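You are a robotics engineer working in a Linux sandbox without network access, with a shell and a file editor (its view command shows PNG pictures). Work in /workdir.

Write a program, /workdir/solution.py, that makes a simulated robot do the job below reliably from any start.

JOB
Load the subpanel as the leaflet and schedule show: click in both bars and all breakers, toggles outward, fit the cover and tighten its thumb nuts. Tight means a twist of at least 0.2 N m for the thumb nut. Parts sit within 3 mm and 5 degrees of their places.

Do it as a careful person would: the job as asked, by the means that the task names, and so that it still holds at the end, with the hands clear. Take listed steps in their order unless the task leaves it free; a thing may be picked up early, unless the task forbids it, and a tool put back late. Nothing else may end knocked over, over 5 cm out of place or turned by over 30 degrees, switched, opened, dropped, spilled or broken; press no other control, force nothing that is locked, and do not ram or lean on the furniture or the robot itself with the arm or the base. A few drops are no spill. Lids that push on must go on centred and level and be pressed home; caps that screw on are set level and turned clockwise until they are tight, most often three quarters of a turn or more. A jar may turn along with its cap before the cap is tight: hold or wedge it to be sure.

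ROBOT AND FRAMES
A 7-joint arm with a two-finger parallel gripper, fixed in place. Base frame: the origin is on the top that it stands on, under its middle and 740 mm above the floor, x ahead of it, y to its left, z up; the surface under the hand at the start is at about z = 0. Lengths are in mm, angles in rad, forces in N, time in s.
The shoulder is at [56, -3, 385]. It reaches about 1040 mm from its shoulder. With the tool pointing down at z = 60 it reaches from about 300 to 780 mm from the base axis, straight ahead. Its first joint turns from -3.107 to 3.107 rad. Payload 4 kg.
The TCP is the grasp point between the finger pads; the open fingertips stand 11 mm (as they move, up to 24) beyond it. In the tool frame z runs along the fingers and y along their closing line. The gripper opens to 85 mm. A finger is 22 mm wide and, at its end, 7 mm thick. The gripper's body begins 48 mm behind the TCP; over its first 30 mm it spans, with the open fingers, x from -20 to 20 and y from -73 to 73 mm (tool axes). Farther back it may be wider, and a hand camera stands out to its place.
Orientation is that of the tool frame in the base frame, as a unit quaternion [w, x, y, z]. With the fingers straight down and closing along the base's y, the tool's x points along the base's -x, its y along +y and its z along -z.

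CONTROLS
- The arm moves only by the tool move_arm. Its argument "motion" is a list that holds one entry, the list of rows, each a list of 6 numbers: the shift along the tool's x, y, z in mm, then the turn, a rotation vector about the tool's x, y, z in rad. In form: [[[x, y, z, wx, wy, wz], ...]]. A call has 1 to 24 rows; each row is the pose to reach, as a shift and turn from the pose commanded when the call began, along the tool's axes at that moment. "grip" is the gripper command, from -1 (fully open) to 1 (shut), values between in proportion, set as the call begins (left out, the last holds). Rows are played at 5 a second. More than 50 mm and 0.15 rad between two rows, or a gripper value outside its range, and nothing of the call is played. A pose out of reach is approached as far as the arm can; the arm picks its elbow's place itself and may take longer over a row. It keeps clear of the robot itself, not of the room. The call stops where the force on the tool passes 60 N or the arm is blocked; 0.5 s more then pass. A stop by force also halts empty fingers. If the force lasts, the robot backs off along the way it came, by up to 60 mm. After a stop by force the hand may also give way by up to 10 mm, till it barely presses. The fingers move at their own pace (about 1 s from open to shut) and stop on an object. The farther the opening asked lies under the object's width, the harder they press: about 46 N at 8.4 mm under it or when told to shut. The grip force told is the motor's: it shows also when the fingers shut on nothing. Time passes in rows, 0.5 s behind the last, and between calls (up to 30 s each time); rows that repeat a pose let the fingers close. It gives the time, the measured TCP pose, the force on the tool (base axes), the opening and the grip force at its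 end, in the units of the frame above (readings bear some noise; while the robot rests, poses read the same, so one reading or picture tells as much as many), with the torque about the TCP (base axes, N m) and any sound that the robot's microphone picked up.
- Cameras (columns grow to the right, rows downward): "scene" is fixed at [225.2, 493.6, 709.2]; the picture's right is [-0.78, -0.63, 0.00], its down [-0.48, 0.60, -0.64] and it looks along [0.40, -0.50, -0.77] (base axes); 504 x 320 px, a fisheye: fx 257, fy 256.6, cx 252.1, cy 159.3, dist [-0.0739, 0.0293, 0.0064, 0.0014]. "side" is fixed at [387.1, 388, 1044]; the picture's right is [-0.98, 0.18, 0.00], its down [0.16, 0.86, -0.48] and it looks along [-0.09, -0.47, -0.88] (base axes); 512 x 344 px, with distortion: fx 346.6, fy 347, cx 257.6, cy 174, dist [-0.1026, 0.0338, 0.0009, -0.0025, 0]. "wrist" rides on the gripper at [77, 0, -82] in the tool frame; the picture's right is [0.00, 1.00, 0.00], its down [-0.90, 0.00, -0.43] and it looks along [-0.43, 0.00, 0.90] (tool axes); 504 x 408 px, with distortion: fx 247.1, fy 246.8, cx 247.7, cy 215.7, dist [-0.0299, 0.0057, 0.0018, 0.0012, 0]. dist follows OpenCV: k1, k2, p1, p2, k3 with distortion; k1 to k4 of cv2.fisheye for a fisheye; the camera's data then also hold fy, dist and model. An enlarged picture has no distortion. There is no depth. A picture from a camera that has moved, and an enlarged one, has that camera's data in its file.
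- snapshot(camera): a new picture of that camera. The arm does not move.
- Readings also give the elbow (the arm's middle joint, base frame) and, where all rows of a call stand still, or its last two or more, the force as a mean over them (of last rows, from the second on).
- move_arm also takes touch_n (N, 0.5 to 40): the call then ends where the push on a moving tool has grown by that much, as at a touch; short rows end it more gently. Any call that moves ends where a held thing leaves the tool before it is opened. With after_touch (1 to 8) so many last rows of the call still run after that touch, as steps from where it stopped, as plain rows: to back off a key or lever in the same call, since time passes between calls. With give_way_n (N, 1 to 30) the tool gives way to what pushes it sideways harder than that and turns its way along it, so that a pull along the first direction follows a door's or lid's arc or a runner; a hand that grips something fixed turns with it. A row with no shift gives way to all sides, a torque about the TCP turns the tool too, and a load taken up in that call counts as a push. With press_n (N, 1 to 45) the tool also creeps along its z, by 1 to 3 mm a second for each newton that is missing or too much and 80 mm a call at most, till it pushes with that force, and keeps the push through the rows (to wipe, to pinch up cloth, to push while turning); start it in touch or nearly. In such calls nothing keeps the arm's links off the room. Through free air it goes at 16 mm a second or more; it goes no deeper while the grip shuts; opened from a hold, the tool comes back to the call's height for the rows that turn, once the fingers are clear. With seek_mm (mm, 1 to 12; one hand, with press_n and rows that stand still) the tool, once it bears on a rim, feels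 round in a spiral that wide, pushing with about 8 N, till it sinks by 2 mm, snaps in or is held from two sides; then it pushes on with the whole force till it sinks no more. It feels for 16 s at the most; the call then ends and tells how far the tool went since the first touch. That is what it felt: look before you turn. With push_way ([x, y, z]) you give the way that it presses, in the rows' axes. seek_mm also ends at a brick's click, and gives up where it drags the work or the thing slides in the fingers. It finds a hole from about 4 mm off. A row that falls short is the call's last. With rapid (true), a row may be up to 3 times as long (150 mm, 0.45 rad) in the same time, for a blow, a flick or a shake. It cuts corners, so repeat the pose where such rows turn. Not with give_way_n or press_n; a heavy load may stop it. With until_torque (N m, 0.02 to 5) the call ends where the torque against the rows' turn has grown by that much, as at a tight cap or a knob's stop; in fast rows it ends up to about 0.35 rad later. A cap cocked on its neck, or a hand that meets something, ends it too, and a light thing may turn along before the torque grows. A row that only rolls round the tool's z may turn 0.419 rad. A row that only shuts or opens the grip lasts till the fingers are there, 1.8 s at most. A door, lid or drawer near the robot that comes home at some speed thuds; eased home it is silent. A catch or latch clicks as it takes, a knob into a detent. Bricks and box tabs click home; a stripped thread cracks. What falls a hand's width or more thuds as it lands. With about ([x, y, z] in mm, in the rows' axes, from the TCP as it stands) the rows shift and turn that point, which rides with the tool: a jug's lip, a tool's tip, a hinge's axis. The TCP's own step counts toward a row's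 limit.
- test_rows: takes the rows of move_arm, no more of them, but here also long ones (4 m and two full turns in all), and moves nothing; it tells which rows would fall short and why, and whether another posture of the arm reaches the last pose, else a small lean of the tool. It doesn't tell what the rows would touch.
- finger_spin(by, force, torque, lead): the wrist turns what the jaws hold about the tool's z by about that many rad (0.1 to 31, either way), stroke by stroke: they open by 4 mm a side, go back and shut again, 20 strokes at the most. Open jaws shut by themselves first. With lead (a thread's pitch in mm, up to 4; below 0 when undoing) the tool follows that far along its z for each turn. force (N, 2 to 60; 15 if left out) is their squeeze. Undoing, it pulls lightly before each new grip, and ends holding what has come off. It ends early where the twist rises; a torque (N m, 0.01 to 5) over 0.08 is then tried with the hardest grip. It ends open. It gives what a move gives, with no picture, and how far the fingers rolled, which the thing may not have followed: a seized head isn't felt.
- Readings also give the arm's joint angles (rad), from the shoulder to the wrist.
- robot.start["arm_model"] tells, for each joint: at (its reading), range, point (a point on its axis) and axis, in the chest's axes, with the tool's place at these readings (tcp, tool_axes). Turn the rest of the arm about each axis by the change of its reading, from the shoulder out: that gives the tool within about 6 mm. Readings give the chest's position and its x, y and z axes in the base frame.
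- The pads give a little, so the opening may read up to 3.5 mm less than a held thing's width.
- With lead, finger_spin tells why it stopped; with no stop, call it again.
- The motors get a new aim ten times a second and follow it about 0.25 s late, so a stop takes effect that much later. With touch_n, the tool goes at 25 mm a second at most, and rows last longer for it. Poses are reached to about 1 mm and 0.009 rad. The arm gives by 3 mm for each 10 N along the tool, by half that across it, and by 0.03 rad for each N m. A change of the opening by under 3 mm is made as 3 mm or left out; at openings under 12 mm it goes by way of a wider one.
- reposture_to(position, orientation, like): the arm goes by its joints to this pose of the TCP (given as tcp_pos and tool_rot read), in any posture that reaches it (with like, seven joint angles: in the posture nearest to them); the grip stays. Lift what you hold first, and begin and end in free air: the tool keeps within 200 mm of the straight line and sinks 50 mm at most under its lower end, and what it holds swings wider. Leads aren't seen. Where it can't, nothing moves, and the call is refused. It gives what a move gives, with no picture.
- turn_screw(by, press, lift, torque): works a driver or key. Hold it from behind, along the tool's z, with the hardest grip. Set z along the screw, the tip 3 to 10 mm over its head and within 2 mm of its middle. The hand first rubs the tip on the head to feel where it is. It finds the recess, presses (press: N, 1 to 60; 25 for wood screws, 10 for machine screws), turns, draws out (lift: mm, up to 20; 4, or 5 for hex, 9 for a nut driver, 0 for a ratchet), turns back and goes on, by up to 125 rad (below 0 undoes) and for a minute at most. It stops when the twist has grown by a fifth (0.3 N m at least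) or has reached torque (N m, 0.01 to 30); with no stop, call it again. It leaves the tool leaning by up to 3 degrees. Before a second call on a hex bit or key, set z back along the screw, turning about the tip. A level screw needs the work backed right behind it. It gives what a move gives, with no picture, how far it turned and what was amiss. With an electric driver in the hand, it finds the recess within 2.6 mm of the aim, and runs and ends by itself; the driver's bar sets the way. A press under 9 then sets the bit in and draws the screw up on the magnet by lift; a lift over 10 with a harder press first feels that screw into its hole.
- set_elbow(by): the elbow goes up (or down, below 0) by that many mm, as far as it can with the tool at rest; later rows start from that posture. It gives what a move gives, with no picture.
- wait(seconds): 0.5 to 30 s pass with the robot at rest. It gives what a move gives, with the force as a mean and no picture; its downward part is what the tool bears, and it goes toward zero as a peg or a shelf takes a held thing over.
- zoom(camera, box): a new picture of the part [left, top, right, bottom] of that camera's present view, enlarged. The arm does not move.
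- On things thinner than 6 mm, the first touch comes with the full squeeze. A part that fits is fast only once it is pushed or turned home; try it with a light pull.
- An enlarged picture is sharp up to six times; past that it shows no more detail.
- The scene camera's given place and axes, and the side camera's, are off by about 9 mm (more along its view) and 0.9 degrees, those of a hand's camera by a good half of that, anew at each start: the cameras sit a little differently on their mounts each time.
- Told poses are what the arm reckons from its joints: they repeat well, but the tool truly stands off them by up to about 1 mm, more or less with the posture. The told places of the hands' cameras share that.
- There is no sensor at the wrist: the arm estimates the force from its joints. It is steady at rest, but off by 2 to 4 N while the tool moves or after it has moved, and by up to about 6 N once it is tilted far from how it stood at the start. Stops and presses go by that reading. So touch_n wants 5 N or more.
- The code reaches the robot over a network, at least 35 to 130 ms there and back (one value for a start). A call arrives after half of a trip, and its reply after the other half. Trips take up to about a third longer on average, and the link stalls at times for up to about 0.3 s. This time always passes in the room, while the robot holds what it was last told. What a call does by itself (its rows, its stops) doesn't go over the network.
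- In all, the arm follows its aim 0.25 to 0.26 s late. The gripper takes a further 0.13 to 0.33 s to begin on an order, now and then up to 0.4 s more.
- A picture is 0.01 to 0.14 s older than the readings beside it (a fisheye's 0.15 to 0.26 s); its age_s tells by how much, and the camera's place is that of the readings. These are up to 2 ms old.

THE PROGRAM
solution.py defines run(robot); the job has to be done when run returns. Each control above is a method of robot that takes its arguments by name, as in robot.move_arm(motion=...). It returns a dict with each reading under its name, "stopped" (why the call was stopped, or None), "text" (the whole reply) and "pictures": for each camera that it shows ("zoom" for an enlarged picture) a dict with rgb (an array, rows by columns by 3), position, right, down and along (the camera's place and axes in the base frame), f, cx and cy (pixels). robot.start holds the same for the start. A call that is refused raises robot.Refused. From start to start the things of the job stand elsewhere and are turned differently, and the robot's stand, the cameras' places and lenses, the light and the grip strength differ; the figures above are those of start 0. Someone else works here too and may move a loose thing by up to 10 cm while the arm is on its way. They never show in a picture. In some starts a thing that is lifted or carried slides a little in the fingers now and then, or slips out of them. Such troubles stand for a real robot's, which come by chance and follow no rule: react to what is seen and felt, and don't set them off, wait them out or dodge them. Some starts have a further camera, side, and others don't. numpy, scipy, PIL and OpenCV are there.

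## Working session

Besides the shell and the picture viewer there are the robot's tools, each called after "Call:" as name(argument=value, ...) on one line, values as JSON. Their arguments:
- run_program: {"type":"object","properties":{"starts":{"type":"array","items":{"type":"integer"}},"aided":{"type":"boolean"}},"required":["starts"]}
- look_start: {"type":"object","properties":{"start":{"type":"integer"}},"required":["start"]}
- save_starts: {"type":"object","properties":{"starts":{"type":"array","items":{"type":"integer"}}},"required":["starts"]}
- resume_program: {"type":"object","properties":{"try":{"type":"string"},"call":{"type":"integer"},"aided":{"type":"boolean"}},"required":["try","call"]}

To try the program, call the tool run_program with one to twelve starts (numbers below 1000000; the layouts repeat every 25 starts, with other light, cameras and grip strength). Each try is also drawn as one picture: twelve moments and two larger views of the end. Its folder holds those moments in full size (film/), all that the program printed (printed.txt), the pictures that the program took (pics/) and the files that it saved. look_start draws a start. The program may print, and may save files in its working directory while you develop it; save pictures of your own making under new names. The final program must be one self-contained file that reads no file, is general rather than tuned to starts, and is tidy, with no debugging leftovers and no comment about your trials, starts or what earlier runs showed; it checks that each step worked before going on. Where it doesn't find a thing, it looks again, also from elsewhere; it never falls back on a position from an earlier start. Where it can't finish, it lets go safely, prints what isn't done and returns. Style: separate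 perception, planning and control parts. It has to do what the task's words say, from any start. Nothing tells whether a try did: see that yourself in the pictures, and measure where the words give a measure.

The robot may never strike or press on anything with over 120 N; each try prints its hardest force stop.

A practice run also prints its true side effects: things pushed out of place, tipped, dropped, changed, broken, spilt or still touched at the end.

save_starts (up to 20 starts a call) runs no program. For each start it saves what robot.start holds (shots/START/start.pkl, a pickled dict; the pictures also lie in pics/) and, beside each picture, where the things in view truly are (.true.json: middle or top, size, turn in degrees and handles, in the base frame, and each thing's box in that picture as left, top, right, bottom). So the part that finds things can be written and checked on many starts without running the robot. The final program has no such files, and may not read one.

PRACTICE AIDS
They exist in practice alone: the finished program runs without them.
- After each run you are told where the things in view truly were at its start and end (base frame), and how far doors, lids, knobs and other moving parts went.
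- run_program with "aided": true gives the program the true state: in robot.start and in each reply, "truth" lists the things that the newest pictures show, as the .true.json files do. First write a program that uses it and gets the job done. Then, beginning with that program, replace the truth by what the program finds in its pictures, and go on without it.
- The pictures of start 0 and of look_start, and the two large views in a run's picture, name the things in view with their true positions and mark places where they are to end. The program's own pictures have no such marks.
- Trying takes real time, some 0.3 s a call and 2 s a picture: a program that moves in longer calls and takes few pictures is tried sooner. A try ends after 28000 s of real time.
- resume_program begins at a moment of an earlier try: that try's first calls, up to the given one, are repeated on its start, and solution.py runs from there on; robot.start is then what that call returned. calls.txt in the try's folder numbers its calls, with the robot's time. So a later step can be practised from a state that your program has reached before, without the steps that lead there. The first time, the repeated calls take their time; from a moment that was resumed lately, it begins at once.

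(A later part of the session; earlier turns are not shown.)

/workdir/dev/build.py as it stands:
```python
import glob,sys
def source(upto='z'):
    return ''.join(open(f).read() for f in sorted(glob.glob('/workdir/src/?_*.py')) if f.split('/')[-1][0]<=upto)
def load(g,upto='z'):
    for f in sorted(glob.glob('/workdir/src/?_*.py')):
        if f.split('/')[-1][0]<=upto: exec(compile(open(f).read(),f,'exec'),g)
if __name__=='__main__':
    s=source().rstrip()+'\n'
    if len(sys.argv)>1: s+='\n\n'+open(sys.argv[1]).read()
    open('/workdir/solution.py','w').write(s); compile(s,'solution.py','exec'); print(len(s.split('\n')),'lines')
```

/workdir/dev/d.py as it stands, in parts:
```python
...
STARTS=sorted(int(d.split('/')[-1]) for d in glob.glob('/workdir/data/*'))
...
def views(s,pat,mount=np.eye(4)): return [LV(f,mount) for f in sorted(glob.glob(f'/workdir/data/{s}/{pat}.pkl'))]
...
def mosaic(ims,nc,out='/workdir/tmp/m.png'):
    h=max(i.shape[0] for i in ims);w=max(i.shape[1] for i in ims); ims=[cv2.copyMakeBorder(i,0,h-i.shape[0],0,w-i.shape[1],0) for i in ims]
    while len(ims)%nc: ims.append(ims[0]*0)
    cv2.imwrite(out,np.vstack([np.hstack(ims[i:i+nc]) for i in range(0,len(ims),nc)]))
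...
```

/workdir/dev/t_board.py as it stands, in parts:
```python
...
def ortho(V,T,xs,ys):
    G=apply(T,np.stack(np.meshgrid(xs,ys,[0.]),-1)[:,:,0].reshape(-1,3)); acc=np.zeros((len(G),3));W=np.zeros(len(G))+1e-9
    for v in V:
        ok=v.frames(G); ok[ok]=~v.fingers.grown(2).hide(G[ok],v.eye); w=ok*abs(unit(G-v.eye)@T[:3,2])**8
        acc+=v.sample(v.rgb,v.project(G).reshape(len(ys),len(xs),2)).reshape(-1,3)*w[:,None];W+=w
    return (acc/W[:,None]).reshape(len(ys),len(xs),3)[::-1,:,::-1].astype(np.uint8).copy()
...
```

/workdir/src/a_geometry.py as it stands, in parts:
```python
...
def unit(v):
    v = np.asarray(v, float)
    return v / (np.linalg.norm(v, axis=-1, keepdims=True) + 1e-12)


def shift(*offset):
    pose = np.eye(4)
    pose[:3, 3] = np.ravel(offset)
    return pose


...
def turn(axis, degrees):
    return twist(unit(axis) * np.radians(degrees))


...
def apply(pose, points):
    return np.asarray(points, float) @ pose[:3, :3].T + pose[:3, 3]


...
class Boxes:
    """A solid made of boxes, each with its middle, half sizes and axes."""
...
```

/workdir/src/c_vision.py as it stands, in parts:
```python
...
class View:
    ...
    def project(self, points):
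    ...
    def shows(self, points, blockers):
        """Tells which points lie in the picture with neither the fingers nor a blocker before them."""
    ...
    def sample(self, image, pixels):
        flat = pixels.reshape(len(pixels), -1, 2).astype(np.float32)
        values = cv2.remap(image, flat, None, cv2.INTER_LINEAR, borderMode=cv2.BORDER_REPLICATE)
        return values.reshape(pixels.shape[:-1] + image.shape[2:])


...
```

View /workdir/tmp/m.png

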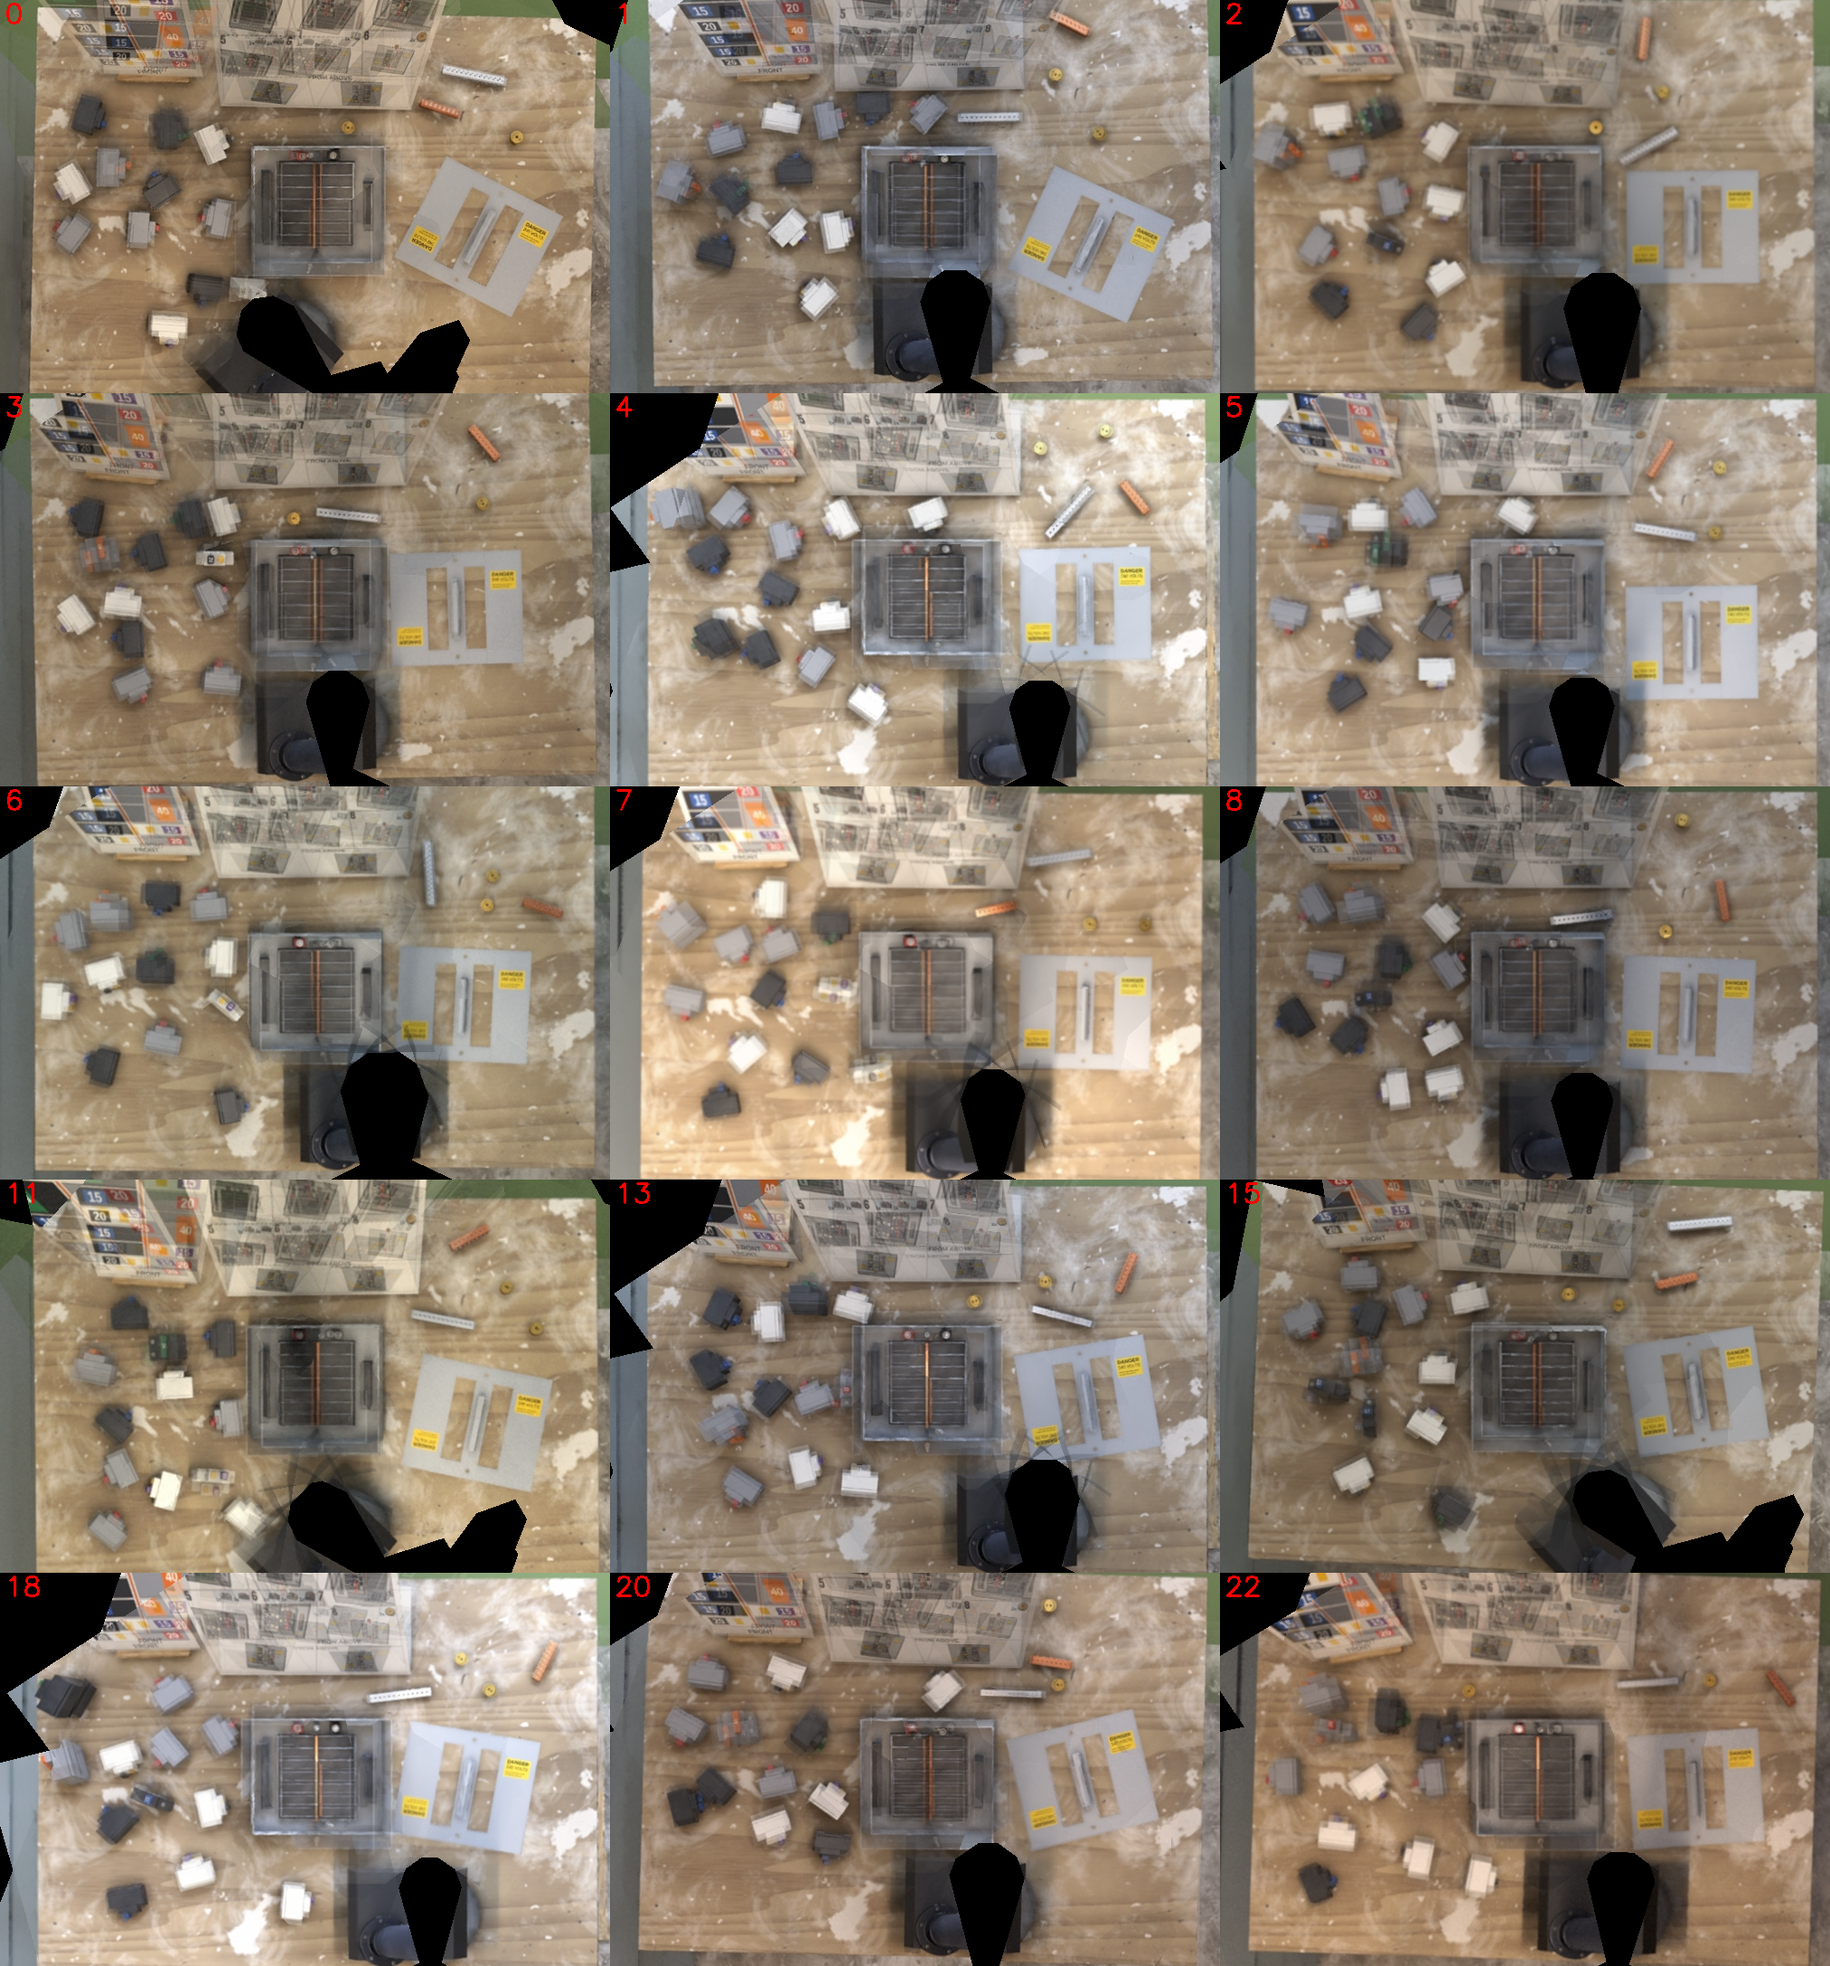

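```bash
cd /workdir && cat > dev/t_col.py <<'E'
from d import *
M=pickle.load(open('tmp/cal.pkl','rb')); B=pickle.load(open('tmp/big.pkl','rb'))
def col(V,P):
    out=[]
    for v in V:
        ok=v.shows(P,Boxes())&(unit(v.eye-P)[:,2]>.7)
        if ok.any(): out.append(v.sample(v.rgb,v.project(P[ok])[:,None])[:,0])
    return np.median(np.vstack(out),0) if out else np.full(3,np.nan)
def lc(c): l=np.log(c+8.); return np.array([l.mean(),l[0]-l[2],l[1]-(l[0]+l[2])/2])
R={}
rng=np.random.default_rng(0)
for s in STARTS:
    m,T=M[s]; V=views(s,'r?',m); D={}
    tab=col(V,apply(T,np.c_[rng.uniform(-600,600,900),rng.uniform(-380,200,900),np.zeros(900)])); 
    a=rng.uniform(-1.2,1.2,900); r=rng.uniform(200,600,900); D['fan']=col(V,np.c_[r*np.cos(a),r*np.sin(a),0*a])
    D['bus']=col(V,apply(T,[[0,y,25.4] for y in range(-80,80,8)])); D['slots']=col(V,apply(T,[[x,y,14] for y in range(-76,80,25) for x in(-50,-25,25,50)]))
    D['floor']=col(V,apply(T,[[x,y,4] for y in range(-76,80,25) for x in(-93,93)]));D['lug']=col(V,apply(T,[[x,y,29] for y in (102,106,110) for x in(-50,-30)]))
    D['cover']=col(V,apply(B[s]['cover'],[[x,y,2] for y in range(-10,11,5) for x in(-120,-90,90,120)]))
    for t in truth_things(s):
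        n=t['name'][:8]
        if 'breaker' in t['name'] and t['tilt']>45 or 'bar' in t['name']:
            P=np.array([[*t['centre'][:2],t['foot_top_z'][1]]])+np.c_[rng.normal(0,4,(9,2)),np.zeros(9)]
            R.setdefault(n,[]).append(lc(col(V,P))-lc(tab))
    R.setdefault('table',[]).append(lc(tab))
    for n,c in D.items(): R.setdefault(n,[]).append(lc(c)-lc(tab))
for n,c in R.items(): print(n.ljust(9),'med',np.nanmedian(c,0),'min',np.nanmin(c,0),'max',np.nanmax(c,0))
E
python dev/t_col.py
```

```text
neutral   med [ 0.3  -0.29 -0.03] min [ 0.09 -0.39 -0.05] max [ 0.69 -0.2  -0.01]
ground b  med [ 0.08  0.39 -0.07] min [-0.39  0.17 -0.13] max [ 0.24  0.46 -0.03]
dryer br  med [-0.54 -0.31 -0.05] min [-0.65 -0.35 -0.06] max [-0.37 -0.26 -0.02]
fifteen   med [-0.58 -0.3  -0.04] min [-0.77 -0.38 -0.07] max [-0.18 -0.21 -0.02]
ground f  med [ 0.5  -0.23 -0.02] min [ 0.39 -0.31 -0.03] max [ 0.59 -0.2  -0.01]
twenty a  med [ 0.14 -0.29 -0.04] min [ 0.02 -0.32 -0.05] max [ 0.25 -0.26 -0.02]
arc faul  med [ 0.5  -0.24 -0.02] min [ 0.42 -0.32 -0.03] max [ 0.61 -0.19 -0.  ]
range br  med [ 0.13 -0.3  -0.04] min [ 0.09 -0.34 -0.05] max [ 0.17 -0.27 -0.03]
table     med [4.86 0.31 0.02] min [4.7  0.2  0.01] max [5.11 0.44 0.06]
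fan       med [-0.04 -0.05 -0.01] min [-0.14 -0.09 -0.02] max [ 0.08 -0.01  0.01]
bus       med [-0.03  0.38 -0.08] min [-0.42  0.17 -0.11] max [0.4  0.54 0.02]
slots     med [-0.5  -0.22 -0.03] min [-0.61 -0.26 -0.05] max [-0.38 -0.18 -0.02]
floor     med [-0.24 -0.22 -0.03] min [-0.39 -0.32 -0.04] max [ 0.05 -0.18 -0.  ]
lug       med [-0.43  0.26 -0.24] min [-1.19  0.08 -0.29] max [-0.16  0.41 -0.16]
cover     med [ 0.28 -0.32 -0.03] min [ 0.17 -0.35 -0.05] max [ 0.36 -0.28 -0.02]
```

```bash
cd /workdir && python dev/t_board.py
```

```text
0 16 16 foot [  0.   205.77   0.  ] yaw -1.2 lean 29.8
0 3 3 foot [-380.   273.6    0. ] yaw -2.3 lean 24.7
13 24 24 foot [  0.   220.38   0.  ] yaw -0.0 lean 29.8Traceback (most recent call last):
  File "/workdir/dev/t_board.py", line 29, in <module>
    a=Q[np.random.choice(len(Q),3,False)]; n=unit(np.cross(a[1]-a[0],a[2]-a[0])); k=abs((Q-a[0])@n)<2
        ~~~~~~~~~~~~~~~~^^^^^^^^^^^^^^^^
  File "numpy/random/mtrand.pyx", line 1020, in numpy.random.mtrand.RandomState.choice
ValueError: Cannot take a larger sample than population when 'replace=False'
```

View /workdir/tmp/m.png

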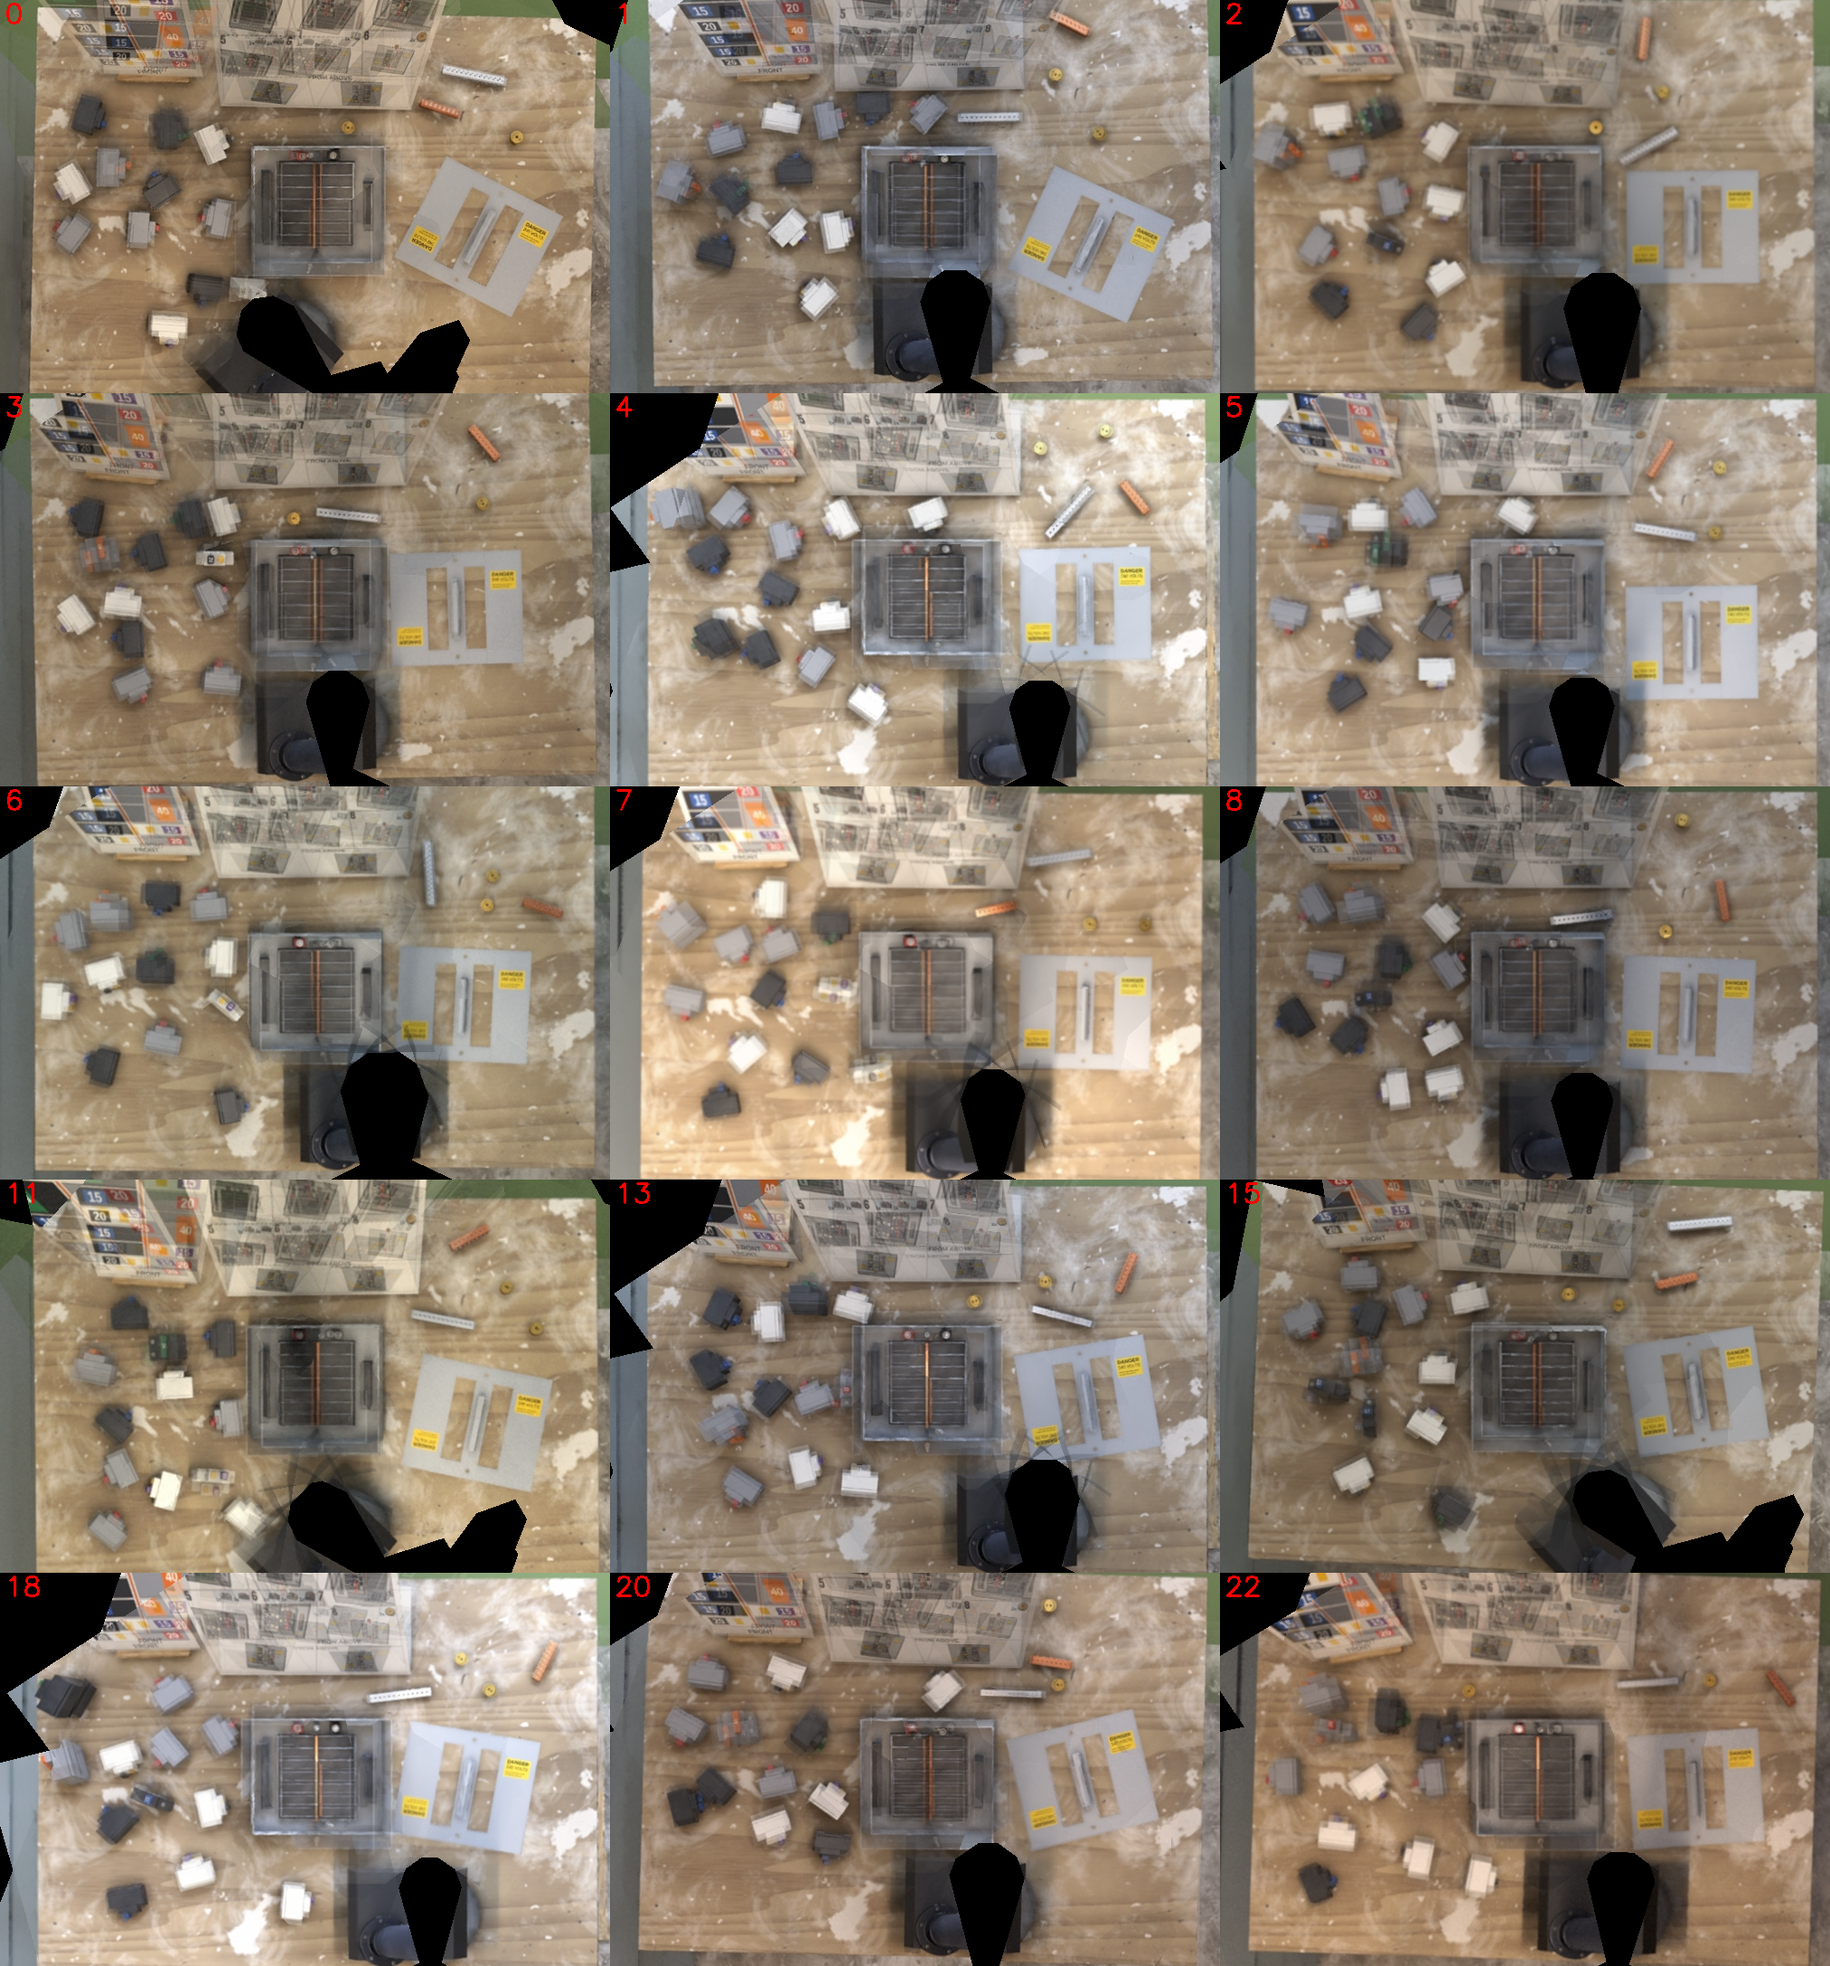

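```bash
cd /workdir && cat > dev/t_b2.py <<'E'
from t_board import *
B=pickle.load(open('tmp/big.pkl','rb')); ims=[]
m,T=M[0]; V=views(0,'r?',m)+views(0,'p?',m)
for P,lean,w in((T@shift(-380,273.6,0)@turn(Z,-2.3),25,200),(B[0]['leaf'],30,250)):
    im=ortho(V,P@turn(X,90-lean),np.arange(-w,w,.75),np.arange(-50,400,.75)); 
    for y in range(-50,400,50): im[len(im)-1-int((y+50)/.75),::4]=(0,255,0)
    for x in range(-w,w,50): im[::4,int((x+w)/.75)]=(0,255,0)
    ims.append(im)
mosaic(ims,2)
E
python dev/t_b2.py
```

```text
(no output)
```

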